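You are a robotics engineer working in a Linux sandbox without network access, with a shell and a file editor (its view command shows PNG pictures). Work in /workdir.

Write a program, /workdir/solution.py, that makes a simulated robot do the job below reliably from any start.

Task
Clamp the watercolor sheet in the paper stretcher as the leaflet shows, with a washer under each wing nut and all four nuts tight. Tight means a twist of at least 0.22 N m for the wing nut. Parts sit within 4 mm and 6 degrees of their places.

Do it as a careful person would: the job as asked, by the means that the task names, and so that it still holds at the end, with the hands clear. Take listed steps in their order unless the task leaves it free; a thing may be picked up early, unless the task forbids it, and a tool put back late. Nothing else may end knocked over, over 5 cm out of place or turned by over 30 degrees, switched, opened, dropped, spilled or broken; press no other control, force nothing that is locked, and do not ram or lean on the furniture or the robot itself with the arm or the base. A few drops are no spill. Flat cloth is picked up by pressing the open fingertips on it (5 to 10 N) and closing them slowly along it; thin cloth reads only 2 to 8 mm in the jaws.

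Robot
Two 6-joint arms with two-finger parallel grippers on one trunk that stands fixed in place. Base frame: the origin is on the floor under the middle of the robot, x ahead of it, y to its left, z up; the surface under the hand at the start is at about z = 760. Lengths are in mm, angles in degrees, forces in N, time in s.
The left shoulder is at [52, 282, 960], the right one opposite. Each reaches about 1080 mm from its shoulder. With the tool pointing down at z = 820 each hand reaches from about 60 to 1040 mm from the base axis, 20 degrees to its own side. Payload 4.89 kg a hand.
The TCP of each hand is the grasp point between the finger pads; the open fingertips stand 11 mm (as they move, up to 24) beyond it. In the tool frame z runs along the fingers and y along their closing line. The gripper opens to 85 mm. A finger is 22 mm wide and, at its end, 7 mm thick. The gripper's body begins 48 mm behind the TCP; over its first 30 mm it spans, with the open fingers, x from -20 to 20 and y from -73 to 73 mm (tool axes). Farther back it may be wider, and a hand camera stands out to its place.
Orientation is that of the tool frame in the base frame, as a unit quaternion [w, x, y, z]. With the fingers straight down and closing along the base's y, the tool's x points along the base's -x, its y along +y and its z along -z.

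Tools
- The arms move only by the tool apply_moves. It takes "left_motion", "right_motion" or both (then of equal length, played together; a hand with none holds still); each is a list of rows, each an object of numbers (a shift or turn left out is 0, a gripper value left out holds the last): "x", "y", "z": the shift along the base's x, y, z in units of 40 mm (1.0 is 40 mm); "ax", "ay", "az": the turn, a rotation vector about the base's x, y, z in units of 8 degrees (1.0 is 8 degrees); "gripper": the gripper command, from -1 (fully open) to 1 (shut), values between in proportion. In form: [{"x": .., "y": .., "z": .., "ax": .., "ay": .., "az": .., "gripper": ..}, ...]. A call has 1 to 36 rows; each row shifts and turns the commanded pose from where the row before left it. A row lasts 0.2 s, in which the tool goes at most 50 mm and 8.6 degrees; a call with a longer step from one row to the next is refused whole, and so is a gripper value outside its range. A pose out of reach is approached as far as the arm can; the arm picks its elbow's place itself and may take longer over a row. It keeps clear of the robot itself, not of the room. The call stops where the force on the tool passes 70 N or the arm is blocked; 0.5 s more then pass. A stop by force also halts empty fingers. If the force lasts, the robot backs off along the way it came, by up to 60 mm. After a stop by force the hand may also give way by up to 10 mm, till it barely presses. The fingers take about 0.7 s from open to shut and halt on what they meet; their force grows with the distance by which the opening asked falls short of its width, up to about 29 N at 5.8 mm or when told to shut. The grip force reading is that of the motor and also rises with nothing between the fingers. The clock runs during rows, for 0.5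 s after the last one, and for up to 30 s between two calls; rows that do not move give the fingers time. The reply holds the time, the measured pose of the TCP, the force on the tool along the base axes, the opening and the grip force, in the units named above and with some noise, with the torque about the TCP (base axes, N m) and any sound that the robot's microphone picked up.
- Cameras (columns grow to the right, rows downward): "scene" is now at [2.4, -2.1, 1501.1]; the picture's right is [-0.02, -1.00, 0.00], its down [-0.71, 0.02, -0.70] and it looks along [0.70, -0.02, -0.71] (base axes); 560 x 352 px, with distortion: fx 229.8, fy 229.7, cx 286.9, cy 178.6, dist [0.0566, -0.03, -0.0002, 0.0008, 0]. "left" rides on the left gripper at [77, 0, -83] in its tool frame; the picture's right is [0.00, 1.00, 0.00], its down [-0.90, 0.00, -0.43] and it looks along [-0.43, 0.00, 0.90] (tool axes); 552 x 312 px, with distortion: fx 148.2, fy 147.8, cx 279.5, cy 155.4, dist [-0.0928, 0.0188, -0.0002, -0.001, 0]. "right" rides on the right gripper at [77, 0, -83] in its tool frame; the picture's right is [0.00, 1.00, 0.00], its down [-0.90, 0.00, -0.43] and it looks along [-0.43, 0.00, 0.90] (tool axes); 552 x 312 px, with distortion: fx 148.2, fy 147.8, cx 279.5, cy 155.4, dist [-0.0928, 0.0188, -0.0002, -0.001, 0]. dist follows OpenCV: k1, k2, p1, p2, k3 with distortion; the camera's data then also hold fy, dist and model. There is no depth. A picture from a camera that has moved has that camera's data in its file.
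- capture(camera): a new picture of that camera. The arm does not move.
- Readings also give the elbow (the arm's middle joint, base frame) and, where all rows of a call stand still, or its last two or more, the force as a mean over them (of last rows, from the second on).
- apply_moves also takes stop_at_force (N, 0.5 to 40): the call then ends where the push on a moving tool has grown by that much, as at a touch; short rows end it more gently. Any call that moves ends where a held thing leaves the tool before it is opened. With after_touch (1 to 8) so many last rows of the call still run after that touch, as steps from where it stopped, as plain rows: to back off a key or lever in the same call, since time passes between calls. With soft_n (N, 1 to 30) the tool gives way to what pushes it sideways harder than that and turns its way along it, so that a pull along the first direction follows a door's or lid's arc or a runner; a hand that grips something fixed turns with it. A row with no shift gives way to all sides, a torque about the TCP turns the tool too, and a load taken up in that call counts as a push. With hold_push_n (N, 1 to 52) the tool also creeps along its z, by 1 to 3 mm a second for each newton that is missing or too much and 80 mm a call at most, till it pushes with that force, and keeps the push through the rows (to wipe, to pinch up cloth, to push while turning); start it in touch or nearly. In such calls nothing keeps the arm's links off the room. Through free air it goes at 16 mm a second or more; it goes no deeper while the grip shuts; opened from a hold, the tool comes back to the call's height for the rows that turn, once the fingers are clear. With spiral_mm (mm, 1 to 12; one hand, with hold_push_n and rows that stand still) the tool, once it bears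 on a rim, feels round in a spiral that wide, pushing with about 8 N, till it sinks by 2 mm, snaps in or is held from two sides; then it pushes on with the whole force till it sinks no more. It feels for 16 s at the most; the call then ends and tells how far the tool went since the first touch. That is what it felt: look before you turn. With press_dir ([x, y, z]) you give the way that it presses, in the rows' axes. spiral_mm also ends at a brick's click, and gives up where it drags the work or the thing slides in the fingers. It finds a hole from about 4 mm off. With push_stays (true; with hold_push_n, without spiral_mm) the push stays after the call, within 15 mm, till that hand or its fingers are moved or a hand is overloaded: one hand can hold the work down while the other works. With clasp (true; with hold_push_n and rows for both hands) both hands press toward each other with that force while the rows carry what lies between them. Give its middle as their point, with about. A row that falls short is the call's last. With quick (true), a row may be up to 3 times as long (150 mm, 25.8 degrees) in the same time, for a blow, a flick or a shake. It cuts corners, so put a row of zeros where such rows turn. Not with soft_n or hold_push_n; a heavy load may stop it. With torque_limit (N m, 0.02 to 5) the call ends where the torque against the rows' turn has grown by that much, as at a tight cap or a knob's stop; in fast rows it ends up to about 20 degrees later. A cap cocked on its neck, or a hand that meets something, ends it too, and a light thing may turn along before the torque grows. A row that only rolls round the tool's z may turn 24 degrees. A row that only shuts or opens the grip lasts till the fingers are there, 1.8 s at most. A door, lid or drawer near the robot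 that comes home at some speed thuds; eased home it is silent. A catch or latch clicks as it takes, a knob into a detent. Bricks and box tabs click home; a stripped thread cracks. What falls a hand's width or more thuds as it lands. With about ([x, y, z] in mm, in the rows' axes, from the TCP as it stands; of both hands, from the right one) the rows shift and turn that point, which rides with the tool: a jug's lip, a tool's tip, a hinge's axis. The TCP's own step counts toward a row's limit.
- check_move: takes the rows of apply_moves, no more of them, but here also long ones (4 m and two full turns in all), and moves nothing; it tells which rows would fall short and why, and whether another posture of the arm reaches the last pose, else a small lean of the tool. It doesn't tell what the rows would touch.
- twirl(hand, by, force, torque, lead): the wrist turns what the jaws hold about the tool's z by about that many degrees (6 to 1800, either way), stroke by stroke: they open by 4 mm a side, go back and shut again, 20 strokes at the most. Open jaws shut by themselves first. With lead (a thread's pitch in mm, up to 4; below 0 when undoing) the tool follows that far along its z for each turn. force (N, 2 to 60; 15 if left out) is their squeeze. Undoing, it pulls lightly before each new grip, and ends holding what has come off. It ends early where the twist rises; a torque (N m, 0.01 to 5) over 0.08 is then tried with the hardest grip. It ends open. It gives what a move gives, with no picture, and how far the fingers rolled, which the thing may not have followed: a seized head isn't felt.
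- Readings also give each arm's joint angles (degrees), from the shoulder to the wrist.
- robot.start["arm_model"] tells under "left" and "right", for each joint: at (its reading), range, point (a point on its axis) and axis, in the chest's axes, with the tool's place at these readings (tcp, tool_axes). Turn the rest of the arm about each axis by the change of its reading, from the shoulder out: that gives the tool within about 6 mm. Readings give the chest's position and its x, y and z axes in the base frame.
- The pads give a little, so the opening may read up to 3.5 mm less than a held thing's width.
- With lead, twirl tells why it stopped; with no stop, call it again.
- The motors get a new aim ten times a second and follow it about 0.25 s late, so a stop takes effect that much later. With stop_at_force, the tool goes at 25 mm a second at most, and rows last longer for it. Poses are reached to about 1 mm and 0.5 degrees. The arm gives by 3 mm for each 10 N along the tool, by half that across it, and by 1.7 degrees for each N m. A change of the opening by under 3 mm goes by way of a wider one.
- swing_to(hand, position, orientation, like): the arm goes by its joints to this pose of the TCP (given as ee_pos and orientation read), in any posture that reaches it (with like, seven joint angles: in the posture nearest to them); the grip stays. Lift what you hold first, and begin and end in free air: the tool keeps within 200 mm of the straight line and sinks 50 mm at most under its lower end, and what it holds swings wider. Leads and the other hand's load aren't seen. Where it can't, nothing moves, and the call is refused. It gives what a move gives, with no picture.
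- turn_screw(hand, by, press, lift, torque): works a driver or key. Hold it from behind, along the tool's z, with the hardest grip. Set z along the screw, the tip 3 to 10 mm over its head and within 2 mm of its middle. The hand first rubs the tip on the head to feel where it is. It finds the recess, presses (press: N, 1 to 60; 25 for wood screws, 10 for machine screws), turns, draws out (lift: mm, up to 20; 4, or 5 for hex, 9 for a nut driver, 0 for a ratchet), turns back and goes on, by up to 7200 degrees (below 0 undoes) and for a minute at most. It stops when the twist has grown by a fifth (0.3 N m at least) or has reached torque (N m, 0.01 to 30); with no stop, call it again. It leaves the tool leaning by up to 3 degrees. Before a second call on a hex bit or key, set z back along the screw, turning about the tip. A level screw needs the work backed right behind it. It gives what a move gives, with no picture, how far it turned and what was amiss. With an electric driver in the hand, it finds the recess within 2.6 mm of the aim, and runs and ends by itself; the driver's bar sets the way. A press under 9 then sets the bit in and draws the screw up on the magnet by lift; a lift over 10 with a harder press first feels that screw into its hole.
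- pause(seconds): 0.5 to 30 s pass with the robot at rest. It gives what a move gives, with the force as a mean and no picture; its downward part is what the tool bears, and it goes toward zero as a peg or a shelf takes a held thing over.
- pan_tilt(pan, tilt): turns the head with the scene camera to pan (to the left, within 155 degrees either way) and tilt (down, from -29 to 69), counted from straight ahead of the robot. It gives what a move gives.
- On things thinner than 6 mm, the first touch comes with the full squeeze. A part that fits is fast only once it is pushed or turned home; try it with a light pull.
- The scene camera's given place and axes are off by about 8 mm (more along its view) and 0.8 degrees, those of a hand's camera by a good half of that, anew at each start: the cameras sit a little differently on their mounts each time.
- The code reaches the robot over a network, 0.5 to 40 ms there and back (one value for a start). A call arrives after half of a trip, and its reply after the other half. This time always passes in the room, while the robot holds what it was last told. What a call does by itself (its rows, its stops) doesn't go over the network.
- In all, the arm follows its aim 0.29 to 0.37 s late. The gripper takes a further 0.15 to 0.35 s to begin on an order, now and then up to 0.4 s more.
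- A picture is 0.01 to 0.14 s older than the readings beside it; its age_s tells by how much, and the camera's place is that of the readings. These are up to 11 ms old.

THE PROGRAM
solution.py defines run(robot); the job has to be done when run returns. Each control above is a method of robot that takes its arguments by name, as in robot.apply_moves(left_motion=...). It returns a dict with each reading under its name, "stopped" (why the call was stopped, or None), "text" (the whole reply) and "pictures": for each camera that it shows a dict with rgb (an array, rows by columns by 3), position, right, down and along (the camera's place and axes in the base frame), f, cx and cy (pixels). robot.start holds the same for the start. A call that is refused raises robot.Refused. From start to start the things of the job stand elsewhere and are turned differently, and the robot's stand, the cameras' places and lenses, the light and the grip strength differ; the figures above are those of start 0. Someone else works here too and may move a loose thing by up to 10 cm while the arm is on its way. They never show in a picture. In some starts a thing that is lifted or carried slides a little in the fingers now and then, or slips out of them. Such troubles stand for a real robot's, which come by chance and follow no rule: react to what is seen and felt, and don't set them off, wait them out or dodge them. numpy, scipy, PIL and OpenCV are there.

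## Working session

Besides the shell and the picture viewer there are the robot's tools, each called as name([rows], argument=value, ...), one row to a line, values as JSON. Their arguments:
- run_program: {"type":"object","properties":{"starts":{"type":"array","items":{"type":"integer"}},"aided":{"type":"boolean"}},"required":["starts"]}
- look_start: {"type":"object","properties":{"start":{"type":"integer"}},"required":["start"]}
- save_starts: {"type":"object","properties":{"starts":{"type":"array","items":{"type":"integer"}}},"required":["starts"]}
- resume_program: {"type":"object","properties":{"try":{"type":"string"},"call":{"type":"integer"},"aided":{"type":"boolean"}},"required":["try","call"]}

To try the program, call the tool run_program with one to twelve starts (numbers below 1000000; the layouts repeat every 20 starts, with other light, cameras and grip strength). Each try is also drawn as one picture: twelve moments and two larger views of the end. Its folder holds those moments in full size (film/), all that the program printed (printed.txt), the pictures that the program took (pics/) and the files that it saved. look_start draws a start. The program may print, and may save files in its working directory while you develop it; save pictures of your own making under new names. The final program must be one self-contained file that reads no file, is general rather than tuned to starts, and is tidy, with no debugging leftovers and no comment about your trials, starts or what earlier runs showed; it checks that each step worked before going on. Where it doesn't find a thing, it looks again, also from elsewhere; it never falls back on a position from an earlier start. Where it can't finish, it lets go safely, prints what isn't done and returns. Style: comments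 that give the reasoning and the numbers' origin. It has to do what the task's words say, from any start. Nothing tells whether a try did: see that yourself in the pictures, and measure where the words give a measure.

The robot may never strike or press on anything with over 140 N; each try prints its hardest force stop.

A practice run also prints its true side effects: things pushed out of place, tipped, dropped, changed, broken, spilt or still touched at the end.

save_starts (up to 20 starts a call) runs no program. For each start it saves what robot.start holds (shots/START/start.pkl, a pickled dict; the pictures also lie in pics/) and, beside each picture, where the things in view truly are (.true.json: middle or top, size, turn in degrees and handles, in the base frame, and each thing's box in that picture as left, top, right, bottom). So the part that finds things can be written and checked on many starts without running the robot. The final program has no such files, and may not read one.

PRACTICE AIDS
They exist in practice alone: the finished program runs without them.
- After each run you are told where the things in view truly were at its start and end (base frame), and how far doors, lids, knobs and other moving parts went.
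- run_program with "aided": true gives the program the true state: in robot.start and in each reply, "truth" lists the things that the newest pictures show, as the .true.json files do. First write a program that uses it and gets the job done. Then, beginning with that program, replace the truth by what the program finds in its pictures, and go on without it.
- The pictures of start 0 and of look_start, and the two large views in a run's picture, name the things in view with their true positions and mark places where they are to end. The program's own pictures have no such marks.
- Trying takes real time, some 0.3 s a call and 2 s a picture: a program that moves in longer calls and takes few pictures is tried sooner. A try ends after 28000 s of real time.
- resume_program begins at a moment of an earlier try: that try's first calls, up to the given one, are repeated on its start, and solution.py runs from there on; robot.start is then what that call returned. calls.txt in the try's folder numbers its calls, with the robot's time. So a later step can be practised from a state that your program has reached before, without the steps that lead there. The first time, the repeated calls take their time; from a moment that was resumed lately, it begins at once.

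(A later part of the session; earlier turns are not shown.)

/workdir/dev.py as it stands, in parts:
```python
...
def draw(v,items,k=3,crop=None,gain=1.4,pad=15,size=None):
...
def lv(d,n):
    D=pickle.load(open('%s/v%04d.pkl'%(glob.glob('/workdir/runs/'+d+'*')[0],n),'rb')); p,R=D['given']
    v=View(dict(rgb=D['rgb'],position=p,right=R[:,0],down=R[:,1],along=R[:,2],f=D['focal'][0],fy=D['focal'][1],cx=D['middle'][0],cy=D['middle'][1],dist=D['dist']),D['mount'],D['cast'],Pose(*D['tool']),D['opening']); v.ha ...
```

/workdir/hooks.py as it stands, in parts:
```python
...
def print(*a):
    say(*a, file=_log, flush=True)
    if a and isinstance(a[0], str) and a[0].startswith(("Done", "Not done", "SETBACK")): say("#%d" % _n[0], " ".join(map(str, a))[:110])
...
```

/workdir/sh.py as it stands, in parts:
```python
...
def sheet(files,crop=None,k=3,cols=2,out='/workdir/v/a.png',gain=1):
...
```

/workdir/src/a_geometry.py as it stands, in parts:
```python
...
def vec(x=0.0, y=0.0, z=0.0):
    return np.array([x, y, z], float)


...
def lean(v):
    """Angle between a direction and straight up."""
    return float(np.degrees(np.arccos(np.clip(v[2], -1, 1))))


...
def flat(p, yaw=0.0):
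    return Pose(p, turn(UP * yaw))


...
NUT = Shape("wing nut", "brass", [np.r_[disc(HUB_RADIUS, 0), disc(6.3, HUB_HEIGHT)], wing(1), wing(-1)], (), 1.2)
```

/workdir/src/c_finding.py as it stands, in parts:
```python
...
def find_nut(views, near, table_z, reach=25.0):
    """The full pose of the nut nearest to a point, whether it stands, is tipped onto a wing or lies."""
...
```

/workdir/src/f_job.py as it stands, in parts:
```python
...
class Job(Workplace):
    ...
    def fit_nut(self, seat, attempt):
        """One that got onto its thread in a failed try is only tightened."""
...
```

```bash
cd /workdir && sed -n 290,560p src/f_job.py; cat hooks.py drop.py dev.py sh.py ed.py sm.sh lg.sh
```

```text
        hand.settle(goal(3), load.held.p)
        off = hand.pose(load.held.p) - goal(3)(load.held.p)  #D
        load.on_stud, tips = True, goal(0).p[2]
        hand.shift(UP * (tips - 6 - hand.pose.p[2]), step=1.2, stop_at_force=4)
        print("DEPTH", load.shape.name, round(tips - hand.pose.p[2], 2), "off", off[:2])  #D
        if tips - hand.pose.p[2] < depth:
            hand.play([row()] * 3, hold_push_n=5, spiral_mm=4, press_dir=[0, 0, -1])
            print("SPIRAL", round(tips - hand.pose.p[2], 2), (hand.pose(load.held.p) - goal(3)(load.held.p))[:2])  #D
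        return tips

    def slide_on(self, hand, seat, mouth, nudges):
        """Puts a bar or a washer over its studs, and lets go only once it is well down them.

        Before each push downward it is eased up and moved by the next of `nudges` (stretcher's axes).
        """
        # A bar on a lap's shoulder is 3.5 mm too high or more; a washer may drop the last bit.
        slack = 4.5 if hand.load.shape is WASHER else 2.5
        for _ in range(3):
            tips = self.to_stud(hand, seat, mouth, 3.0)
            seated = tips - (STUD_TOP - mouth - seat.p[2])
            for nudge in nudges if tips - hand.pose.p[2] > 3 else ():
                hand.shift(self.base.R @ nudge + UP * min(1.5, tips - 3.5 - hand.pose.p[2]), step=1.2)
                hand.shift(UP * (seated - 1 - hand.pose.p[2]), step=3, stop_at_force=10)
                print("SEATED", round(hand.pose.p[2] - seated, 2), hand.reading("force"))  #D
                if hand.pose.p[2] < seated + slack:
                    return self.release(hand)
            if not self.draw_off(hand):
                return self.release(hand)
        raise Setback(f"the {hand.load.shape.name} does not go down its stud")

    def is_in_place(self, hand, shape, seat):
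        """Whether a look from above shows a part on this seat: its outline, and its colour over what lay there."""
        view = self.see_base(hand)
        pose = fit(shape, self.base * seat, [view], (2, 2, 0, 0, 0, 1), (3, 2, 1.5))
        if shape is WASHER:
            covers = sample(view.colour("mahogany"), view.project(pose(disc(7.5, WASHER_HEIGHT)))[None]).mean() < 0.15
        else:
            covers = contrast(shape, pose, [view]) > 0.2
        print("CHECK", shape.name, round(pose.quality, 2), (self.base * seat).inverse()(pose.p), covers)  #D
        return covers and pose.quality > 0.35 and apart(pose.p, self.base(seat.p)) < 3

    def put_on(self, shape, seat, attempt):
        """A bar or a washer.  One that got onto its studs in a failed try stays there."""
        target = self.base(seat.p)
        if not (attempt and self.is_in_place(self.hand_for(target), shape, seat)):
            hand, pose = self.locate(shape, target if shape is WASHER else None)
            self.know_base(hand)
            if shape is WASHER:     # the tips reach just past its underside; a new try takes it another way round
                pose, aim = flat(pose.p, (0, 60, -60)[attempt % 3]), flat(seat.p, -self.base.yaw)
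                self.take(hand, shape, pose, self.grasp_for(hand, pose, aim, -UP * 1.0, 20), 20, 32, 4.5)
                self.slide_on(hand, aim, 0.0, [vec(), vec(1, 1), vec(-2, -2)])
            else:                   # the camera stays on the near side of the hand or beside it, off the leaflet
                aim = self.base.inverse() * facing(self.base * seat, np.clip(pose.yaw, -20, 20))
                tips = vec((0, -18, 8)[attempt % 3], 0, -3.0)       # its near end has to stay in the picture
                self.take(hand, shape, pose, self.grasp_for(hand, pose, aim, tips, BAR_WIDTH), BAR_WIDTH, 39, 6.5)
                # The laps only pass each other with every bar outward in the play of its holes.
                out, along = unit(seat.p * (1, 1, 0)), seat.R[:, 0]
                self.slide_on(hand, aim, shape.lap_zs[0], [2 * out, out + 1.5 * along, out - 3 * along, 3 * along - out])
            if not self.is_in_place(hand, shape, seat):
                self.expect(shape, self.base * seat, dropped=True)
                raise Setback(f"the {shape.name} is not in its place")
        self.fitted.append((shape, seat))

    def set_down(self, hand, nut):
        """Stands a nut on the sheet inside the frame, where either hand can take it squarely."""
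        self.know_base(hand)
        spot, axis = self.base(UP * SHEET_TOP), nut.R[:, 2]
        if lean(axis) < 35:
            nut = facing(nut, 0)
            self.take(hand, NUT, nut, nut * NUT_GRASP, WING_WIDTH, 18, 3.5)
            R = downward()
        else:
            # Taken from above, it comes upright as the tool tilts; the tilt raises the camera's side.
            bearing = hand.bearing(nut.p)
            yaw = bearing + np.clip(wrap(heading(-axis) - bearing), -168, 168)
            if abs(nut.R[2, 1]) < 0.6:      # tipped onto one wing: by the other
                corners = nut(NUT.corners)
                grasp = Pose(corners[corners[:, 2].argsort()[-6:]].mean(0) - UP * 7, downward(yaw))
                self.take(hand, NUT, nut, grasp * Pose(-UP * fingertip(WING_WIDTH)), WING_WIDTH, 18, 3.5)
                tilt = min(lean(axis), 65)
            else:                           # on its side: across the wings' tips, 2.5 mm over what the hub lies on
                grasp = Pose(nut(UP * 19), downward(yaw, -10))
                grasp.p[2] = max(nut(UP * 5)[2] - HUB_RADIUS, TABLE_Z) + 2.5
                self.take(hand, NUT, nut, grasp * Pose(-UP * fingertip(33)), 33, 46, 3.5)
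                tilt = 65
            # The tilted hand needs room, so the nut goes to the far end of the frame's opening.
            k = int(abs(self.base.R[1, 1]) > 0.7)
            along = self.base.R[:, k] * -hand.side * np.sign(self.base.R[1, k])
            spot = spot + along * (STUDS[0, k] - BAR_WIDTH / 2 - 35)
            R = downward(heading(-along), tilt)
        part = Pose(R=R) * hand.load.held
        goal = Pose(spot - vec(*part.p[:2], part(NUT.corners)[:, 2].min()), R)
        hand.travel(Pose(goal.p + UP * 60, downward(tool_yaw(goal))))
        hand.go(goal.moved(UP * 40))
        hand.settle(goal.moved(UP * 8))
        hand.shift(-UP * 10, step=1.2, stop_at_force=3)
        print("STAND", hand.pose.p - goal.p)  #D
        self.release(hand)
        hand.shift(-30 * R[:, 2] + 10 * UP, step=8)
        self.expect(NUT, flat(spot))

    def start_nut(self, hand, seat):
        """Turns the held nut onto its thread, and keeps hold till a light pull shows it fast."""
        bearing = hand.bearing(self.base(seat.p))
        for _ in range(4):
            tips = self.to_stud(hand, flat(seat.p, bearing + 100 - self.base.yaw), 0.0, LEAD_IN)
            hand.play(roll_rows(-250), hold_push_n=4, torque_limit=0.15)
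            print("  fore", round(tips - hand.pose.p[2], 2), hand.reading("force"))  #D
            if not self.draw_off(hand):
                hand.load = None
                return
        raise Setback("the wing nut does not take the thread")

    def grip_wings(self, hand):
        """Shuts on a nut's wings.  The pads turn a free nut into line, unless its wings stand right across."""
        for _ in range(4):
            hand.grip(0)
            width = hand.opening
            if 2 < width < 7:
                return
            hand.grip(CLEAR_OF_WINGS)
            if width <= 2:
                break
            if abs(width - 2 * HUB_RADIUS) < 2:
                hand.shift(UP * 2.5)
            else:
                hand.play(roll_rows(-70 * np.sign(hand.wound(hand.pose) - hand.bearing(hand.pose.p))))
        raise Setback("the fingers lost the wing nut")

    def wind_back(self, hand):
        """Lets go, turns back by half a turn, where the wings stand as before, and grips them again.

        The arm springs down by about 1.5 mm when its push is let off, so it is raised by as much.
        """
        upright = rotvec(downward(tool_yaw(hand.pose)) @ hand.pose.R.T)
        hand.play([grip_row(CLEAR_OF_WINGS), row(UP * 1.5, upright)] + roll_rows(180))
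        self.grip_wings(hand)

    def pull_tight(self, hand):
        """Turns the held nut on in small steps till it is tight.  False if it runs free instead.

        On its washer the twist grows by 0.01 N m a degree, and at 0.5 N m the whole stretcher turns.
        """
        twists = [0.0]
        while len(twists) < 8 or (max(twists[-3:]) > 0.1 and len(twists) < 26):
            twists.append(hand.reading("ft_torque")[2])
            if hand.opening > 2 and (min(twists[-2:]) > TIGHT or twists[-1] > TIGHT + 0.1):
                print("TWIST", np.array(twists), hand.opening, hand.pose.p)  #D
                return True
            if hand.roll_left < 0:
                self.wind_back(hand)
            hand.play(roll_rows(-3, 1.5))
        print("TWIST free", np.array(twists), hand.opening, hand.pose.p)  #D
        return False

    def tighten(self, hand):
        """Runs the held nut down its thread in half turns, which end up to 20 degrees after it is snug."""
        for _ in range(20):
            if hand.roll_left < 45:
                self.wind_back(hand)
            if hand.play(roll_rows(-hand.roll_left, 15), hold_push_n=4, torque_limit=SNUG) and self.pull_tight(hand):
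                return
        raise Setback("the wing nut does not get tight")

    def hand_at(self, place):
        """The hand for a stud's nut: the right one, on whose side the nuts lie, if it reaches."""
        return self.use(self.right if self.right.reaches(place) else self.left)

    def nut_on(self, hand, seat):
        """The pose of the nut on a stud, or None."""
        self.see_base(hand)
        place = self.base(seat.p)
        starts = [flat(place + UP * 3, yaw) for yaw in range(0, 180, 12)]
        nut = fit_nut(starts, self.nut_views(hand, place), 3, (2, 2, 3, 0, 0, 20))
        print("nut on", nut.p - place, round(nut.quality, 2))  #D
        if nut.quality < 0.25 or apart(nut.p, place) > 4:
            return None
        return flat((*place[:2], np.clip(nut.p[2], place[2], TABLE_Z + STUD_TOP)), nut.yaw)

    def go_to_nut(self, hand, nut):
        """Grips a nut on its stud with room in the wrist for tightening."""
        goal = facing(nut, hand.bearing(nut.p)) * NUT_GRASP
        hand.travel(goal.moved(UP * 22), 24)
        hand.settle(goal.moved(UP * 12))
        hand.move(goal, step=4, stop_at_force=5)
        if hand.pose.p[2] > goal.p[2] + 4:
            raise Setback("the fingers do not get down beside the wing nut")
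        self.measured_by = None
        self.grip_wings(hand)

    def retighten(self, hand, nut):
        self.go_to_nut(hand, nut)
        if not self.pull_tight(hand):
            self.tighten(hand)

    def fit_nut(self, seat, attempt):
        """One that got onto its thread in a failed try is only tightened."""
        target = self.base(seat.p)
        nut = self.nut_on(self.hand_at(target), seat) if attempt else None
        if nut is not None:
            hand = self.hand_at(target)
            self.retighten(hand, nut)
        else:
            for _ in range(4):
                hand, nut = self.locate(NUT, target)
                if lean(nut.R[:, 2]) < 8 and hand.reaches(target):
                    break
                self.set_down(hand, nut)
            else:
                raise Setback("the wing nut cannot be taken squarely")
            self.know_base(hand)
            nut = facing(nut, 0)
            self.take(hand, NUT, nut, nut * NUT_GRASP, WING_WIDTH, 18, 3.5)
            self.start_nut(hand, seat)
            self.tighten(hand)
        nut = hand.pose * NUT_GRASP.inverse()
        hand.grip(30)
        if nut.p[2] > target[2] + 5:
            raise Unfinished("a wing nut binds before it is down on its washer")
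        self.see_base(hand)
        print("NUT", self.base.inverse()(nut.p) - seat.p)  #D
        self.fitted.append((NUT, flat(seat.p, nut.yaw - self.base.yaw)))

    def check_nut(self, seat, attempt):
        """Tightening one nut may ease its neighbours, so each is tried once more."""
        hand = self.hand_at(self.base(seat.p))
        self.know_base(hand)
        nut = self.nut_on(hand, seat) if attempt else self.base * seat
        if nut is None:
            raise Setback("the wing nut is not seen on its stud")
        self.retighten(hand, nut)
        hand.grip(30)

    def steps(self):
        """The leaflet's steps.  Nuts go on crosswise, which clamps the sheet evenly."""
        yield "the sheet", self.lay_sheet, ()
        for side in (1, -1):
            yield "a short bar", self.put_on, (SHORT_BAR, flat((side * STUD_X, 0, SHEET_TOP + 7), 90))
        for side in (1, -1):
            yield "a long bar", self.put_on, (LONG_BAR, flat((0, side * STUD_Y, SHEET_TOP + 7)))
        for stud in STUDS:
            yield "a washer", self.put_on, (WASHER, flat((*stud, FRAME_TOP)))
        for stud in STUDS:
            yield "a wing nut", self.fit_nut, (flat((*stud, NUT_SEAT)),)
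        for shape, seat in list(self.fitted):
            if shape is NUT:
                yield "the check of a wing nut", self.check_nut, (seat,)


def run(robot):
    job, doing = Job(robot), "the survey"
    try:
        job.survey()
        for doing, step, arguments in job.steps():
            print("==", doing)  #D
            job.persist(step, *arguments)
        print("Done: the sheet is clamped and all four wing nuts are tight.")
    except (Unfinished, Setback) as reason:
        print(f"Not done: {doing} and what follows ({reason}).")
        job.let_go()
    if job.origin is not None:
        for hand in (job.left, job.right):
            job.park(hand)


# ---- development hooks
import pickle, time, traceback, builtins
np.set_printoptions(precision=2, suppress=True, linewidth=200)
_call, _look, _run = Rig.call, Hand.look, run
_n = [0]; _log = open("log.txt", "w"); say = builtins.print
def print(*a):
    say(*a, file=_log, flush=True)
    if a and isinstance(a[0], str) and a[0].startswith(("Done", "Not done", "SETBACK")): say("#%d" % _n[0], " ".join(map(str, a))[:110])
def _logcall(self, control, **a):
    r = _call(self, control, **a); _n[0] += 1
    for h in (self.left, self.right):
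        if h.name + "_motion" in a or a.get("hand") == h.name or control == "pause":
            o = {k: v for k, v in a.items() if "motion" not in k}
            print("#%d t%.0f %s n%d" % (_n[0], self.state["time_s"], h.name[0], len(a.get(h.name + "_motion", []))), h.pose.p, "yaw %.1f lean %.1f" % (tool_yaw(h.pose), lean(-h.pose.R[:, 2])), "F", h.reading("force"), "T", h.reading("ft_torque"), "w", h.opening, o or "", (r or "")[:100], self.state.get("sound") or "")
    return r
def _loglook(self):
    v = _look(self); _n[0] += 1
    print("#%d look %s" % (_n[0], self.name))
    pickle.dump(dict(rgb=v.rgb.astype("u1"), given=(v.given.p, v.given.R), focal=v.focal, middle=v.middle, dist=v.dist, tool=(v.tool.p, v.tool.R), opening=v.opening, mount=self.mount, cast=self.cast, hand=self.name), open("v%04d.pkl" % _n[0], "wb"))
    return v
Rig.call, Hand.look = _logcall, _loglook
def run(robot):
    try: _run(robot)
    except Exception: print(traceback.format_exc()); say(traceback.format_exc()[-300:])


# ---- development only: forced drops
_rng, _plan, _count = [None], {}, {}
def _setup(robot):
    _rng[0] = np.random.default_rng(int(abs(robot.start["left_ee_pos"][0] * 1000 + robot.start["right_ee_pos"][1] * 77 + robot.start["pictures"]["scene"]["f"] * 999)))
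    r = _rng[0]
    _plan.update({"washer": {int(r.integers(0, 2)), int(r.integers(3, 5))}, "wing nut": {int(r.integers(0, 4))}, ("short bar", "long bar")[int(r.integers(0, 2))]: {int(r.integers(0, 2))}})
_travel = Hand.travel
def _droptravel(self, goal, opening=None):
    if self.load and not hasattr(self.load, "counted"):
        self.load.counted = True
        name = self.load.shape.name; n = _count.get(name, 0); _count[name] = n + 1
        if n in _plan.get(name, ()):
            f = float(np.clip(_rng[0].uniform(-0.1, 1.0), 0, 1)); here = self.pose
            p = here.p + (goal.p - here.p) * f
            if f > 0: _travel(self, Pose((p[0], p[1], TRAVEL_Z), downward(tool_yaw(here))))
            print("SETBACK forced drop of", name, "at", round(f, 2), self.pose.p)
            self.play([grip_row(self.load.opening)]); self.play([row(UP * 40)]); self.grip(0)
            raise Setback("slipped")
    return _travel(self, goal, opening)
Hand.travel = _droptravel
_run2 = run
def run(robot):
    _setup(robot); _run2(robot)
import sys,glob,os,pickle,json,time
exec(open('/workdir/src/a_geometry.py').read()); exec(open('/workdir/src/b_vision.py').read())
if os.path.exists('/workdir/src/c_finding.py'): exec(open('/workdir/src/c_finding.py').read())
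from sh import sheet
np.set_printoptions(precision=2,suppress=True,linewidth=160)
def loadrun(d,redo=False):
    D=pickle.load(open(d+'/data.pkl','rb'))
    V={n:View(p,tool=Pose(*pose)) for n,c,p,pose in D['tags']}
    for n,c,p,pose in D['tags']: V[n].hand=c
    T=D['truth']; get=lambda n:[t for t in T if t['name']==n]
    P=np.array(get('watercolor sheet')[0]['centre']); x=P[0]-36; yb=P[1]-590
    if redo or not os.path.exists(d+'/fix2.npy'):
        t=time.time()
        fr,z,e=calibrate([V['R%d'%i] for i in range(5)],(x-170,x+130,yb-360,yb+200),760,True); print(fr,z,e)
        fl,z,e=calibrate([V['L%d'%i] for i in range(1,5)],(x-170,x+130,P[1]-220,P[1]+330),760,True); print(fl,z,e,time.time()-t)
        np.save(d+'/fix2.npy',np.array([fl,fr]))
    fl,fr=np.load(d+'/fix2.npy')
    cast={'right':np.median([V['R%d'%i].cast for i in range(5)],0),'left':np.median([V['L%d'%i].cast for i in range(1,5)],0)}
    for v in V.values(): v.cast=cast[v.hand]; v.set_mount(fl if v.hand=='left' else fr)
    return V,get,D,x,yb
def draw(v,items,k=3,crop=None,gain=1.4,pad=15,size=None):
    im=np.clip(cv2.resize(v.rgb,None,fx=k,fy=k,interpolation=cv2.INTER_CUBIC)*gain,0,255).astype('u1'); al=[]
    for s,p in items:
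        pts,n,_=outline(s,p,v); uv=v.project(pts); al.append(uv)
        for a in uv:
            if abs(a).max()<2000: cv2.circle(im,(int((a[0]+.5)*k),int((a[1]+.5)*k)),1,(0,255,0),-1)
    if size:
        c=(np.median(np.concatenate(al),0)*k).astype(int); im=cv2.copyMakeBorder(im,size,size,size,size,0); c=np.clip(c,0,[552*k,312*k])
        return im[c[1]+size-size//2:c[1]+size+size//2,c[0]+size-size//2:c[0]+size+size//2]
    if crop: im=im[crop[1]*k:crop[3]*k,crop[0]*k:crop[2]*k]
    return im
def lv(d,n):
    D=pickle.load(open('%s/v%04d.pkl'%(glob.glob('/workdir/runs/'+d+'*')[0],n),'rb')); p,R=D['given']
    v=View(dict(rgb=D['rgb'],position=p,right=R[:,0],down=R[:,1],along=R[:,2],f=D['focal'][0],fy=D['focal'][1],cx=D['middle'][0],cy=D['middle'][1],dist=D['dist']),D['mount'],D['cast'],Pose(*D['tool']),D['opening']); v.hand=D['hand']; return v
import sys,pickle,numpy as np,cv2
from PIL import Image
def load(f):
    if f.endswith('.pkl'): return pickle.load(open(f,'rb'))['pic']['rgb']
    return np.array(Image.open(f).convert('RGB'))
def sheet(files,crop=None,k=3,cols=2,out='/workdir/v/a.png',gain=1):
    ims=[]
    for f in files:
        a=load(f) if isinstance(f,str) else f
        if crop: a=a[crop[1]:crop[3],crop[0]:crop[2]]
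        a=cv2.resize(a,None,fx=k,fy=k,interpolation=cv2.INTER_CUBIC)
        if gain!=1: a=np.clip(a*float(gain),0,255).astype(np.uint8)
        ims.append(a)
    h=max(a.shape[0] for a in ims); w=max(a.shape[1] for a in ims)
    rows=(len(ims)+cols-1)//cols
    W=np.zeros((rows*h,cols*w,3),np.uint8)
    for i,a in enumerate(ims): W[(i//cols)*h:(i//cols)*h+a.shape[0],(i%cols)*w:(i%cols)*w+a.shape[1]]=a
    Image.fromarray(W).save(out)
def sub(f,a,b):
    s=open(f).read(); assert s.count(a)==1,(f,a,s.count(a)); open(f,'w').write(s.replace(a,b))
A,B,C,D,P,J=['/workdir/src/'+n for n in ('a_geometry.py','b_vision.py','c_finding.py','d_motion.py','e_place.py','f_job.py')]
#!/bin/bash
# summary of a run: sm.sh 016_start60 [from] [to]
awk -v a=${2:-0} -v b=${3:-99999} '/^#[0-9]/{n=substr($1,2)+0; next} n>=a&&n<=b{print "#" n, $0}' runs/$1*/log.txt | grep -vE "base fits|hover base|^#[0-9]+ (left|right|base) |  bar |  washer " | sed -E 's/np.float64//g; s/array//g; s/([0-9]\.[0-9]{2})[0-9]+/\1/g; s/ +/ /g; s/\[ /[/g; s/ \]/]/g' | cut -c1-${4:-130}
#!/bin/bash
# lg.sh run from to [width]
awk -v a=$2 -v b=$3 '/^#[0-9]/{n=substr($1,2)+0} n>=a&&n<=b' runs/$1*/log.txt | sed -E 's/np.float64//g; s/array//g; s/([0-9]\.[0-9]{2})[0-9]+/\1/g; s/ +/ /g; s/\[ /[/g; s/ \]/]/g; s/stopped in row ([0-9]+) \([a-z]+ hand\): the/STOP\1/; s/force on the tool changed by as much as was asked.*/touch/; s/.stop_at_force.: /saf/' | cut -c1-${4:-170}
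```

```bash
cd /workdir && ./sm.sh 020_start133 380 9999 200 | tail -60; ./lg.sh 020_start133 405 455 160; cat runs/020_start133*/printed.txt | tail -40
```

```text
#380 DEPTH washer 5.8 off [0.32 0.51]
#382 SEATED 0.6 [-0.3 -0.3 2.9]
#386 CHECK washer 0.75 [0.86 -0.83 0.] True
#386 == a washer
#391 locate washer [649.06 394.45 775.] -> (([649.05, 394.45, 775.]), 0.0, 0.0)
#394 take washer [0.1 -0.28 -0.07] 0.69
#410 DEPTH washer 6.01 off [0.15 -1.22]
#412 SEATED 0.89 [-1.1 0. 4.8]
#416 CHECK washer 1.0 [-0.67 -0.47 0.] True
#416 == a wing nut
#425 nut (([635.38, -504.54, 759.42]), 0.61, 13.83)
#425 locate wing nut [639.68 -501.77 771.] -> (([637.99, -501.89, 760.]), 41.0, 0.0)
#430 take wing nut [-2.9 -3.36 -0.07] 0.51
#430 SETBACK the wing nut has been moved
#440 nut on [-0.39 1.07 2.14] 0.01
#448 nut (([635.43, -504.71, 759.55]), 0.61, 12.91)
#448 locate wing nut [637.99 -501.89 760.] -> (([637.91, -502.04, 760.]), 41.0, 0.0)
#451 take wing nut [-2.79 -3.04 -0.08] 0.63
#451 SETBACK the wing nut has been moved
#461 nut on [-0.1 -0.01 3.02] 0.01
#469 nut (([635.69, -504.48, 759.21]), 0.6, 11.82)
#469 locate wing nut [637.91 -502.04 760.] -> (([638. , -502.06, 760.]), 41.2, 0.0)
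#472 take wing nut [-2.98 -2.94 -0.07] 0.5
#472 SETBACK the wing nut has been moved
#482 nut on [-0.4 1.54 1.91] 0.01
#490 nut (([635.45, -504.73, 759.1]), 0.64, 13.76)
#490 locate wing nut [638. -502.06 760.] -> (([638.01, -501.85, 760.]), 41.2, 0.0)
#493 take wing nut [-2.8 -3.58 -0.08] 0.57
#493 SETBACK the wing nut has been moved
#503 nut on [-0.08 -0.04 2.81] 0.02
#511 nut (([635.56, -504.81, 759.17]), 0.61, 13.37)
#511 locate wing nut [638.01 -501.85 760.] -> (([638.02, -502. , 760.]), 40.9, 0.0)
#514 take wing nut [-3.01 -3.49 -0.06] 0.51
#514 SETBACK the wing nut has been moved
#524 nut on [0.44 -1.24 3.6] 0.01
#532 nut (([635.84, -504.29, 759.19]), 0.62, 12.34)
#532 locate wing nut [638.02 -502. 760.] -> (([638.14, -501.88, 760.]), 40.7, 0.0)
#535 take wing nut [-2.83 -3.09 -0.05] 0.48
#535 SETBACK the wing nut has been moved
#545 nut on [1.22 0.23 3.1] 0.0
#553 nut (([635.46, -504.63, 759.38]), 0.62, 12.96)
#553 locate wing nut [638.14 -501.88 760.] -> (([637.81, -502.02, 760.]), 41.3, 0.0)
#556 take wing nut [-2.26 -3.61 -0.05] 0.39
#556 SETBACK the wing nut has been moved
#558 Not done: a wing nut and what follows (the wing nut has been moved).
#405 t539 l n3 [693.8 -83.2 833.9] yaw -0.0 lean 0.3 F [-0.5 -0.1 -0.3] T [0.02 -0.02 0.] w 20.2 {saf6} 
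#406 t540 l n3 [692.8 -83.5 834.] yaw -0.0 lean 0.3 F [0.2 0.4 -0.2] T [0.01 -0.01 -0.01] w 20.2 {saf6} 
#407 t542 l n3 [692.8 -83.4 833.9] yaw -0.0 lean 0.3 F [0.8 0.1 0.] T [-0.02 0.03 -0.03] w 20.2 {saf6} 
#408 t543 l n3 [692.8 -84.5 835.2] yaw -0.0 lean 0.3 F [0.3 0.6 -0.4] T [-0.03 -0.03 -0.02] w 20.2 {saf6} 
#409 t544 l n3 [692.8 -85.4 833.3] yaw -0.0 lean 0.3 F [0.6 -0.5 -0.5] T [-0.01 -0.01 0.01] w 20.2 {saf6} 
#410 t546 l n8 [692.8 -84.9 824.3] yaw -0.0 lean 0.3 F [0.3 0.1 -0.7] T [0. -0.02 0.01] w 20.2 {saf4} 
DEPTH washer 6.01 off [0.15 -1.22]
#411 t547 l n2 [692.9 -85. 826.] yaw -0.0 lean 0.3 F [0. -0.5 -0.6] T [0.01 0. -0.01] w 20.2 
#412 t549 l n3 [693. -85. 819.] yaw -0.0 lean 0.1 F [-1.1 0. 4.8] T [0.06 0. 0.] w 20.2 {saf10} 
SEATED 0.89 [-1.1 0. 4.8]
#413 t550 l n1 [692.9 -84.9 819.1] yaw -0.0 lean 0.3 F [0.1 -0.4 0.] T [0. 0. 0.03] w 32.1 
#414 t551 l n2 [691.8 -86. 866.5] yaw 0.0 lean 0.4 F [-0.5 -0.3 0.6] T [-0.02 -0.01 -0.02] w 32.1 
#415 t553 l n4 [782.1 16.5 935.2] yaw 4.8 lean 0.3 F [0. 0. 0.3] T [-0.02 0.01 -0.05] w 32.1 
#416 look left
 base fits [(([744.25, 12.65]), 95.09, (0.75)), (([744.25, 12.65]), 95.08, (0.75))]
CHECK washer 1.0 [-0.67 -0.47 0.] True
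== a wing nut
#417 t556 l n11 [739.7 498.4 908.1] yaw 0.3 lean 0.5 F [0.7 0.9 -0.6] T [0. 0.03 0.03] w 84.7 
#418 t558 r n5 [699.2 -591.7 838.7] yaw 0.0 lean 0.4 F [-0.3 -0.5 -0.1] T [0.01 0.02 0.02] w 20.1 
#419 look right
#420 t559 r n1 [699.7 -590.9 867.5] yaw 0.0 lean 0.4 F [0.3 -0.5 -0.1] T [0.02 0.03 0.] w 20.1 
#421 t560 r n5 [694.7 -410.2 839.3] yaw 0.0 lean 0.4 F [0.7 -1.1 0.7] T [0.02 0.05 -0.04] w 20.1 
#422 look right
#423 t561 r n1 [695.6 -410.4 868.5] yaw -0.1 lean 0.3 F [-1. 0.5 1.1] T [0.01 -0.04 -0.03] w 20.1 
#424 t563 r n4 [695.6 -501.8 836.4] yaw -0.0 lean 0.3 F [-0.6 0.3 -1.] T [0. 0.03 0.01] w 20.1 
#425 look right
 nut (([635.38, -504.54, 759.42]), 0.61, 13.83)
locate wing nut [639.68 -501.77 771.] -> (([637.99, -501.89, 760.]), 41.0, 0.0)
#426 t567 r n1 [697. -503. 867.1] yaw -0.0 lean 0.3 F [-0.7 0. 0.2] T [-0.01 0.01 0.01] w 20.1 
#427 t570 r n12 [779.6 17.2 938.4] yaw 5.2 lean 0.0 F [0.1 0.3 0.5] T [-0.01 0.01 0.01] w 20.1 
#428 look right
 base fits [(([744.78, 13.57]), 95.39, (0.74)), (([744.78, 13.56]), 95.4, (0.74))]
#429 t574 r n14 [638.5 -503.9 824.5] yaw 40.7 lean 0.2 F [0.1 -0.6 -0.4] T [0.01 0.01 -0.01] w 17.8 
#430 look right
take wing nut [-2.9 -3.36 -0.07] 0.51
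SETBACK the wing nut has been moved
#431 t576 r n4 [638.2 -504. 849.7] yaw 40.7 lean 0.2 F [0.1 -0.5 -0.5] T [-0.02 0.01 0.01] w 17.8 
#432 t576 r n1 [638.3 -502.9 868.5] yaw 40.7 lean 0.2 F [1.4 0.2 0.] T [-0.02 0. 0.02] w 17.8 
#433 t580 r n13 [779. 17.8 936.4] yaw 5.8 lean 0.4 F [-0.7 0.1 -0.5] T [-0.04 0.03 -0.02] w 17.8 
#434 look right
 base fits [(([744.49, 13.81]), 95.36, (0.75)), (([744.49, 13.81]), 95.36, (0.75))]
#435 t582 r n3 [734.1 10.5 867.2] yaw -0.3 lean 0.2 F [-0.1 0.2 0.2] T [0.06 0.02 0.01] w 19.8 
#436 look right
#437 t584 r n5 [725.2 180.4 868.5] yaw 0.2 lean 0.4 F [1. -0.1 -0.2] T [-0.03 0.03 0.] w 19.8 
#438 look right
#439 t586 r n3 [732.7 101.1 866.] yaw 0.2 lean 0.3 F [-0.6 0.4 -0.4] T [-0.02 0.01 0.01] w 19.8 
#440 look right
nut on [-0.39 1.07 2.14] 0.01
#441 t591 r n17 [693.3 -592.2 826.] yaw -0.2 lean 0.3 F [0.2 0.6 -0.6] T [-0.01 -0.02 0.03] w 19.8 
#442 look right
#443 t592 r n1 [695.5 -591. 868.8] yaw -0.2 lean 0.3 F [-0.6 -0.7 -0.3] T [-0.04 0. -0.01] w 19.8 
#444 t594 r n5 [692.5 -410.1 827.7] yaw -0.2 lean 0.1 F [-0.3 1. 0.2] T [0.03 -0.04 -0.03] w 19.8 
#445 look right
#446 t594 r n1 [693. -411.3 867.] yaw -0.2 lean 0.0 F [-0.5 0.9 -0.3] T [-0.01 -0.01 -0.01] w 19.8 
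#447 t596 r n4 [695.6 -503.6 825.6] yaw 0.3 lean 0.1 F [0. 0.5 -0.2] T [0.01 -0.03 -0.03] w 19.8 
#448 look right
 nut (([635.43, -504.71, 759.55]), 0.61, 12.91)
locate wing nut [637.99 -501.89 760.] -> (([637.91, -502.04, 760.]), 41.0, 0.0)
#449 t600 r n1 [694.5 -503.7 868.8] yaw 0.3 lean 0.1 F [-0.2 0.3 0.1] T [0.04 0. 0.01] w 19.8 
#450 t602 r n7 [639.1 -499.6 826.5] yaw 41.0 lean 0.2 F [0.5 -1.1 -1.] T [-0.04 0.01 -0.02] w 18.4 
#451 look right
take wing nut [-2.79 -3.04 -0.08] 0.63
SETBACK the wing nut has been moved
#452 t604 r n4 [639.9 -500.2 852.4] yaw 41.0 lean 0.2 F [0.4 -0.3 1.] T [0.01 0. 0.02] w 18.4 
#453 t605 r n1 [640. -501.2 867.9] yaw 41.0 lean 0.2 F [-0.4 -0.7 0.2] T [-0.01 -0.01 0.02] w 18.4 
#454 t609 r n13 [783.1 15.1 938.3] yaw 5.3 lean 0.5 F [-1.1 0. -0.2] T [-0.02 0.05 -0.01] w 18.4 
#455 look right
 base fits [(([744.58, 13.22]), 95.31, (0.76)), (([744.58, 13.2]), 95.32, (0.76))]
#163 SETBACK forced drop of long bar at 0.28 [ 815.5 -200.2  867.1]
#166 SETBACK slipped
#226 SETBACK forced drop of washer at 0.35 [652.9 172.8 869.1]
#229 SETBACK slipped
#308 SETBACK forced drop of washer at 0.14 [666.6 302.7 869.4]
#311 SETBACK slipped
#332 SETBACK the fingers do not get down beside the washer
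#351 SETBACK the fingers do not get down beside the washer
#430 SETBACK the wing nut has been moved
#451 SETBACK the wing nut has been moved
#472 SETBACK the wing nut has been moved
#493 SETBACK the wing nut has been moved
#514 SETBACK the wing nut has been moved
#535 SETBACK the wing nut has been moved
#556 SETBACK the wing nut has been moved
#558 Not done: a wing nut and what follows (the wing nut has been moved).
```

```bash
cd /workdir && cat > t32.py <<'E'
from dev import *
r='020_start133'
V=[lv(r,n) for n in (419,422,425,430)]
p=find_nut(V[:3],vec(638,-502,771),760)
print(p.p,p.quality,lean(p.R[:,2]),p.R)
up=fit_nut([flat((*p.p[:2],760),p.yaw)],V[:3],1,(3,3,0,0,0,5)); print(up.p,up.quality,up.yaw)
ims=[]
for v in V:
    ims.append(draw(v,[(NUT,up)],k=8,size=480))
for v in V:
    ims.append(draw(v,[(NUT,p)],k=8,size=480))
sheet(ims,k=1,cols=4)
E
python3 t32.py; ls runs/020_start133*/ | head -30; ls runs/020_start133*/film
```

```text
[ 635.35 -504.53  759.44] 0.6066557822879599 13.899186302084743 [[ 0.74 -0.65  0.17]
 [ 0.63  0.76  0.17]
 [-0.24 -0.02  0.97]]
[ 638.   -501.89  760.  ] 0.6276858162336177 40.973454086603
calls.txt
film
film.png
log.txt
pics
printed.txt
solution.py
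v0002.pkl
v0003.pkl
v0005.pkl
v0006.pkl
v0008.pkl
v0009.pkl
v0011.pkl
v0012.pkl
v0014.pkl
v0015.pkl
v0018.pkl
v0020.pkl
v0022.pkl
v0024.pkl
v0035.pkl
v0040.pkl
v0043.pkl
v0045.pkl
v0054.pkl
v0056.pkl
v0059.pkl
v0061.pkl
v0072.pkl
00_0s.png
01_49s.png
02_72s.png
03_106s.png
04_138s.png
05_192s.png
06_241s.png
07_336s.png
08_415s.png
09_570s.png
10_668s.png
11_750s.png
```

View /workdir/v/a.png

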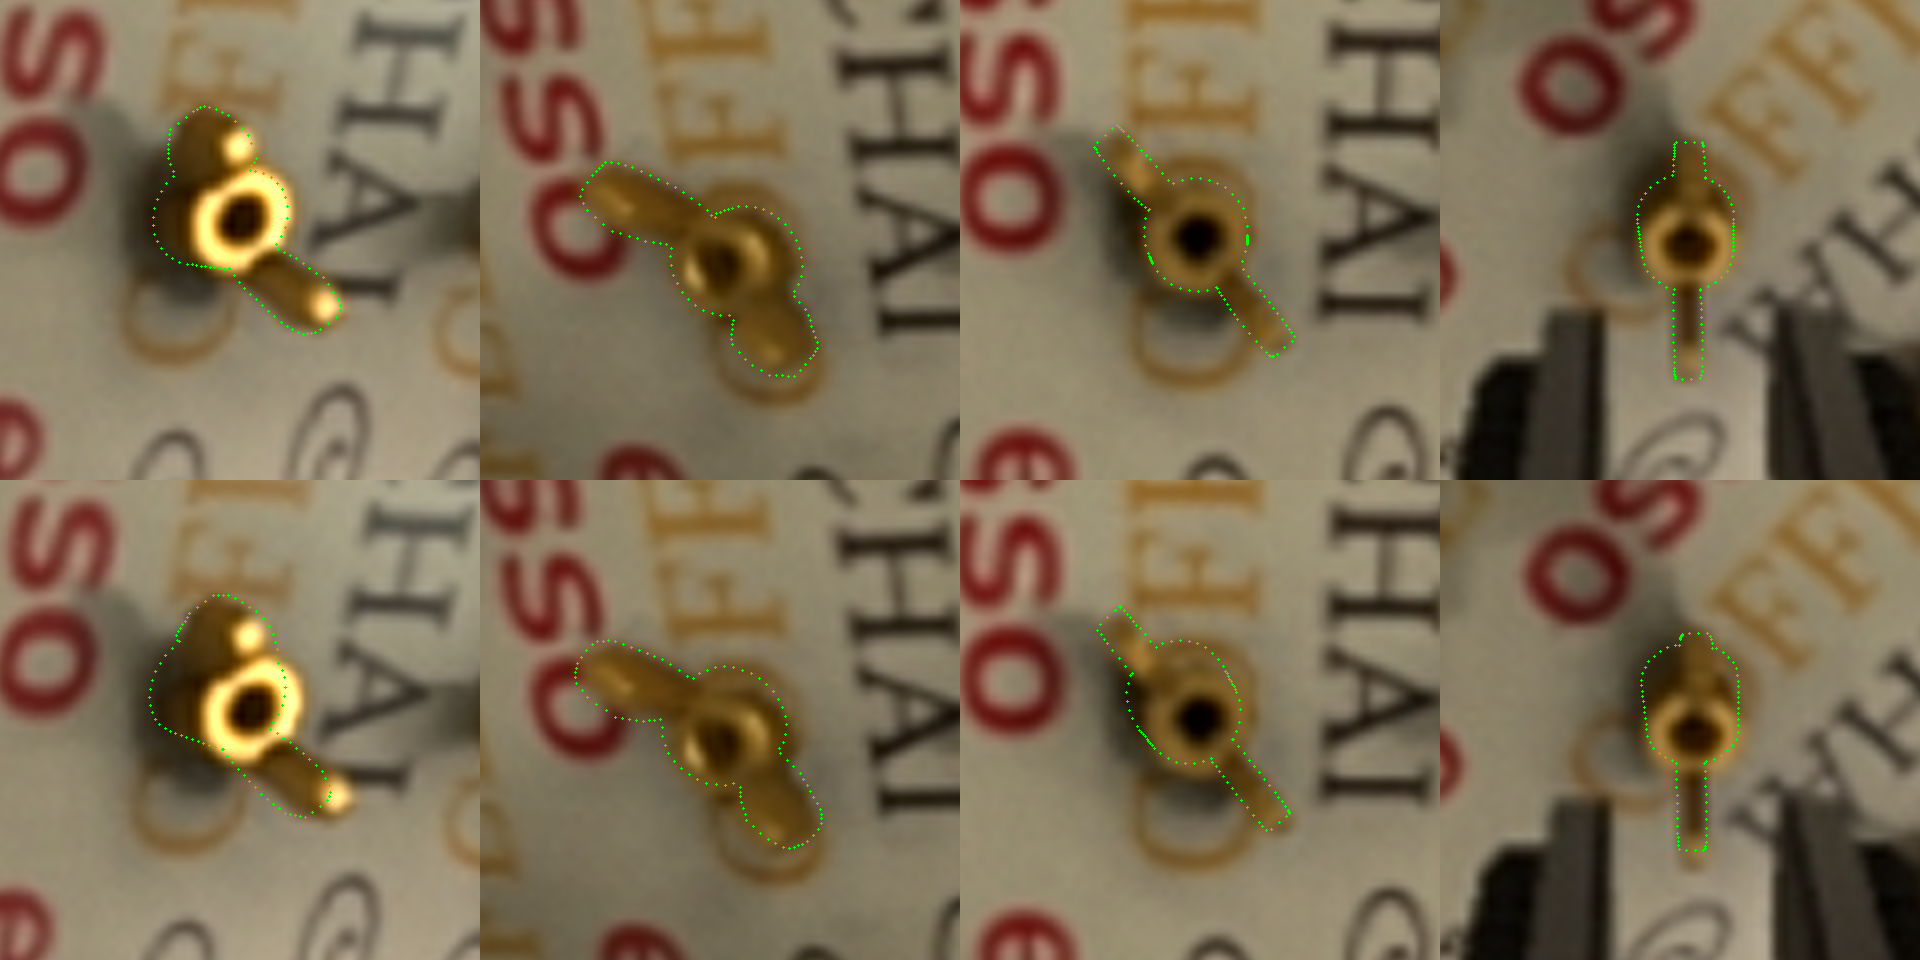

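```bash
cd /workdir && for d in runs/01[4-9]_* ; do echo "$d: $(grep -hE 'SETBACK|Not done|^Done' $d/printed.txt | sed -E 's/SETBACK //; s/the //g' | cut -c1-60 | tr '\n' '|' | cut -c1-420)"; done
```

```text
runs/014_start11: 
runs/014_start7: 
runs/015_start11: 
runs/015_start7: 
runs/016_start60: #682 fingers lost wing nut|#692 stretcher was not found|#700 stretcher was not found|#708 stretcher was not found|#716 stretcher was not found|#724 stretcher was not found|#732 stretcher was not found|#732 Not done: a wing nut and what follows (stretcher was no|
runs/016_start69: #227 fingers did not get hold of washer|#675 fingers lost wing nut|#710 fingers lost wing nut|#752 fingers lost wing nut|#762 stretcher was not found|#770 stretcher was not found|#778 stretcher was not found|#786 stretcher was not found|#786 Not done: a wing nut and what follows (stretcher was no|
runs/016_start70: #163 right hand was stopped: stopped in row 11 (right hand):|#239 long bar does not go down its stud|#387 washer is not in its place|#545 fingers lost wing nut|#584 fingers lost wing nut|#622 fingers lost wing nut|#656 fingers lost wing nut|#690 fingers lost wing nut|#728 fingers lost wing nut|#782 right hand was stopped: stopped in row 3 (right hand): |#788 Not done: a wing nut and what follows (right hand was s|
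runs/016_start74: #114 long bar has slipped out of fingers|#320 wing nut has slipped out of fingers|#602 wing nut has slipped out of fingers|#672 wing nut has slipped out of fingers|#771 fingers lost wing nut|#781 stretcher was not found|#789 stretcher was not found|#797 stretcher was not found|#805 stretcher was not found|#805 Not done: a wing nut and what follows (stretcher was no|
runs/017_start69: 
runs/018_start69: 
runs/019_start101: #433 fingers lost wing nut|
runs/019_start102: #187 long bar does not go down its stud|
runs/019_start103: #540 right hand was stopped: stopped in row 25 (right hand):|
runs/019_start104: #127 short bar does not go down its stud|#623 right hand was stopped: stopped in row 12 (right hand):|#715 fingers lost wing nut|
runs/019_start105: #412 fingers lost wing nut|
runs/019_start106: #163 stretcher was not found|#293 wing nut has been moved|#363 fingers lost wing nut|
runs/019_start108: #289 fingers did not get hold of washer|#388 fingers lost wing nut|#428 fingers lost wing nut|
runs/019_start112: 
runs/019_start113: 
runs/019_start115: 
runs/019_start116: #111 fingers did not get hold of short bar|#279 washer is not in its place|#516 fingers did not get hold of wing nut|#544 fingers did not get hold of wing nut|#570 fingers did not get hold of wing nut|
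runs/019_start117: #111 fingers did not get hold of short bar|#126 fingers do not get down beside short bar|#438 right hand was stopped: stopped in row 10 (right hand):|#570 right hand was stopped: stopped in row 8 (right hand): |#635 fingers lost wing nut|#696 right hand was stopped: stopped in row 3 (right hand): |#733 right hand was stopped: stopped in row 3 (right hand): |
```

```bash
cd /workdir && for d in runs/020_* ; do echo "$d: $(grep -hE 'SETBACK|Not done|^Done|#[0-9]+ Done' $d/printed.txt | grep -v 'SETBACK slipped' | sed -E 's/SETBACK //; s/the //g; s/ +/ /g' | cut -c1-70 | tr '\n' '|' | cut -c1-900)"; done
```

```text
runs/020_start120: #99 forced drop of short bar at 0.99 [691.2 -8.9 869.4]|#212 forced drop of washer at 0.27 [649.6 276. 869.1]|#307 forced drop of washer at 0.23 [682.2 413.9 866.5]|#438 Not done: a washer and what follows (no loose washer was found).|
runs/020_start126: #59 short bar has slipped out of fingers|#168 forced drop of long bar at 0.0 [ 813.2 -236.6 828.9]|#288 forced drop of washer at 0.59 [718.3 118.7 867.7]|#309 fingers do not get down beside washer|#324 fingers do not get down beside washer|#340 fingers do not get down beside washer|#355 fingers do not get down beside washer|#371 fingers do not get down beside washer|#387 fingers do not get down beside washer|#389 Not done: a washer and what follows (fingers do not get down besi|
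runs/020_start127: #122 forced drop of long bar at 0.26 [ 592.8 -311.5 868.2]|#216 forced drop of washer at 0.12 [504.4 93.4 867. ]|#384 Not done: a washer and what follows (no loose washer was found).|
runs/020_start129: #153 forced drop of long bar at 0.7 [ 708.4 -144.9 869.1]|#190 long bar has been moved|#206 fingers do not get down beside long bar|#300 long bar does not go down its stud|#357 Not done: a long bar and what follows (no loose long bar was foun|
runs/020_start130: #119 forced drop of long bar at 0.55 [656.4 -11.3 869.7]|#228 forced drop of washer at 0.13 [551.1 317.5 867.2]|#286 forced drop of washer at 0.49 [629. 220.3 866.1]|#426 Not done: a washer and what follows (no loose washer was found).|
runs/020_start131: #102 forced drop of short bar at 0.65 [ 602.6 -175.9 869.1]|#245 forced drop of washer at 0.87 [676.3 -73.9 866.9]|#412 Not done: a washer and what follows (no loose washer was found).|
runs/020_start133: #163 forced drop of long bar at 0.28 [ 815.5 -200.2 867.1]|#226 forced drop of washer at 0.35 [652.9 172.8 869.1]|#308 forced drop of washer at 0.14 [666.6 302.7 869.4]|#332 fingers do not get down beside washer|#351 fingers do not get down beside washer|#430 wing nut has been moved|#451 wing nut has been moved|#472 wing nut has been moved|#493 wing nut has been moved|#514 wing nut has been moved|#535 wing nut has been moved|#556 wing nut has been moved|#558 Not done: a wing nut and what follows (wing nut has been moved).|
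runs/020_start134: #73 forced drop of short bar at 0.0 [592.3 -63.7 867.2]|#135 Not done: a short bar and what follows (no loose short bar was fo|
runs/020_start136: #158 forced drop of long bar at 0.61 [ 683.2 -110. 868.3]|#274 forced drop of washer at 0.28 [636.8 175.3 867.4]|#327 forced drop of washer at 0.37 [649. 246.2 870. ]|#354 fingers do not get down beside washer|#377 fingers do not get down beside washer|#461 forced drop of wing nut at 0.75 [610.4 -34.7 870.2]|#865 Done: sheet is clamped and all four wing nuts are tight.|
runs/020_start137: #138 forced drop of long bar at 0.0 [ 765. -234.3 828.5]|#221 forced drop of washer at 0.17 [621.1 258.3 868.4]|#273 forced drop of washer at 0.95 [750.3 152.6 869.5]|#391 Not done: a washer and what follows (no loose washer was found).|
runs/020_start138: #88 forced drop of short bar at 0.55 [ 681.3 -167.4 867.2]|#188 long bar is not in its place|#235 forced drop of washer at 0.2 [668. 195.9 867.5]|#258 fingers do not get down beside washer|#340 forced drop of washer at 0.81 [645. 1.5 867.5]|#444 Not done: a washer and what follows (no loose washer was found).|
runs/020_start139: #93 forced drop of short bar at 0.0 [ 541.3 -347.2 828.7]|#236 forced drop of washer at 0.21 [580.9 147.4 869.3]|#291 forced drop of washer at 0.29 [592.9 218.2 870.9]|#318 fingers do not get down beside washer|#559 forced drop of wing nut at 0.77 [661.4 12.8 868.8]|#591 fingers do not get down beside wing nut|#618 fingers do not get down beside wing nut|#646 fingers do not get down beside wing nut|#675 fingers do not get down beside wing nut|#700 right hand was stopped: stopped in row 3 (right hand): force on t|#726 fingers do not get down beside wing nut|#728 Not done: a wing nut and what follows (fingers do not get down be|
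```

```bash
cd /workdir && ./sm.sh 020_start139 555 640 200; ./lg.sh 020_start139 583 592 170; grep -n "base fits" runs/020_start139/log.txt | tail -1
```

```text
#559 SETBACK forced drop of wing nut at 0.77 [661.4 12.8 868.8]
#562 SETBACK slipped
#572 nut on [1.69 0.47 3.19] 0.01
#582 nut (([662.25, 14.11, 781.56]), 0.57, 1.68)
#582 locate wing nut [663.51 15.13 771.] -> (([662.05, 14.4 , 780.8]), 171.4, 0.0)
#585 take wing nut [0.35 -0.57 -0.01] 0.73
#591 SETBACK the fingers do not get down beside the wing nut
#602 nut on [0. -0. 3.] -0.0
#610 nut (([662.49, 14.14, 781.74]), 0.56, 1.53)
#610 locate wing nut [662.05 14.4 780.8] -> (([662.3 , 14.25, 780.8]), -8.7, 0.0)
#613 take wing nut [0.2 -0.33 0.03] 0.75
#618 SETBACK the fingers do not get down beside the wing nut
#628 nut on [-0. -0. 3.] -0.0
#636 nut (([662.11, 13.68, 781.5]), 0.54, 0.91)
#636 locate wing nut [662.3 14.25 780.8] -> (([662.24, 13.72, 780.8]), 170.4, 0.0)
#639 take wing nut [0.3 0.2 0.02] 0.71
#583 t887 r n1 [718.1 13.6 868.2] yaw -0.0 lean 0.3 F [-0.2 -0.1 -0.8] T [-0.01 -0.01 0.01] w 20.0 
#584 t889 r n3 [661.2 14.5 847.4] yaw -8.7 lean 0.1 F [-1. 0.7 -0.6] T [-0.02 0.03 -0.01] w 18.1 
#585 look right
take wing nut [0.35 -0.57 -0.01] 0.73
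#586 t891 r n3 [663.3 14.2 832.5] yaw -8.7 lean 0.1 F [0.3 0.7 0.1] T [0. -0.03 0.01] w 18.1 {saf6} 
#587 t892 r n3 [661.1 13.5 830.] yaw -8.7 lean 0.1 F [-0.1 0.3 0.4] T [0.01 0.01 0.02] w 18.1 {saf6} 
#588 t893 r n3 [662.3 15.5 830.8] yaw -8.7 lean 0.1 F [0.8 0.4 -0.2] T [-0.01 -0.02 0.01] w 18.1 {saf6} 
#589 t894 r n3 [662.2 14.3 830.6] yaw -8.7 lean 0.1 F [-0.2 -0.5 -0.4] T [-0.02 0.01 0.01] w 18.1 {saf6} 
#590 t896 r n4 [662.9 14.5 819.3] yaw -8.7 lean 0.1 F [-0.3 -0.8 0.2] T [-0.03 0.01 -0.02] w 18.1 {saf5} STOP4 touch
#591 t897 r n1 [662. 14.9 820.4] yaw -8.7 lean 0.1 F [0.1 0.3 0.5] T [0. -0.03 0.] w 18.1 
SETBACK the fingers do not get down beside the wing nut
#592 t898 r n4 [661.6 14.1 845.] yaw -8.7 lean 0.1 F [-1. -1.3 0.1] T [0.02 -0.04 0.] w 18.1 
896:  base fits [(array([648.92, -52.87]), 90.54, np.float64(0.76)), (array([648.92, -52.88]), 90.54, np.float64(0.76))]
```

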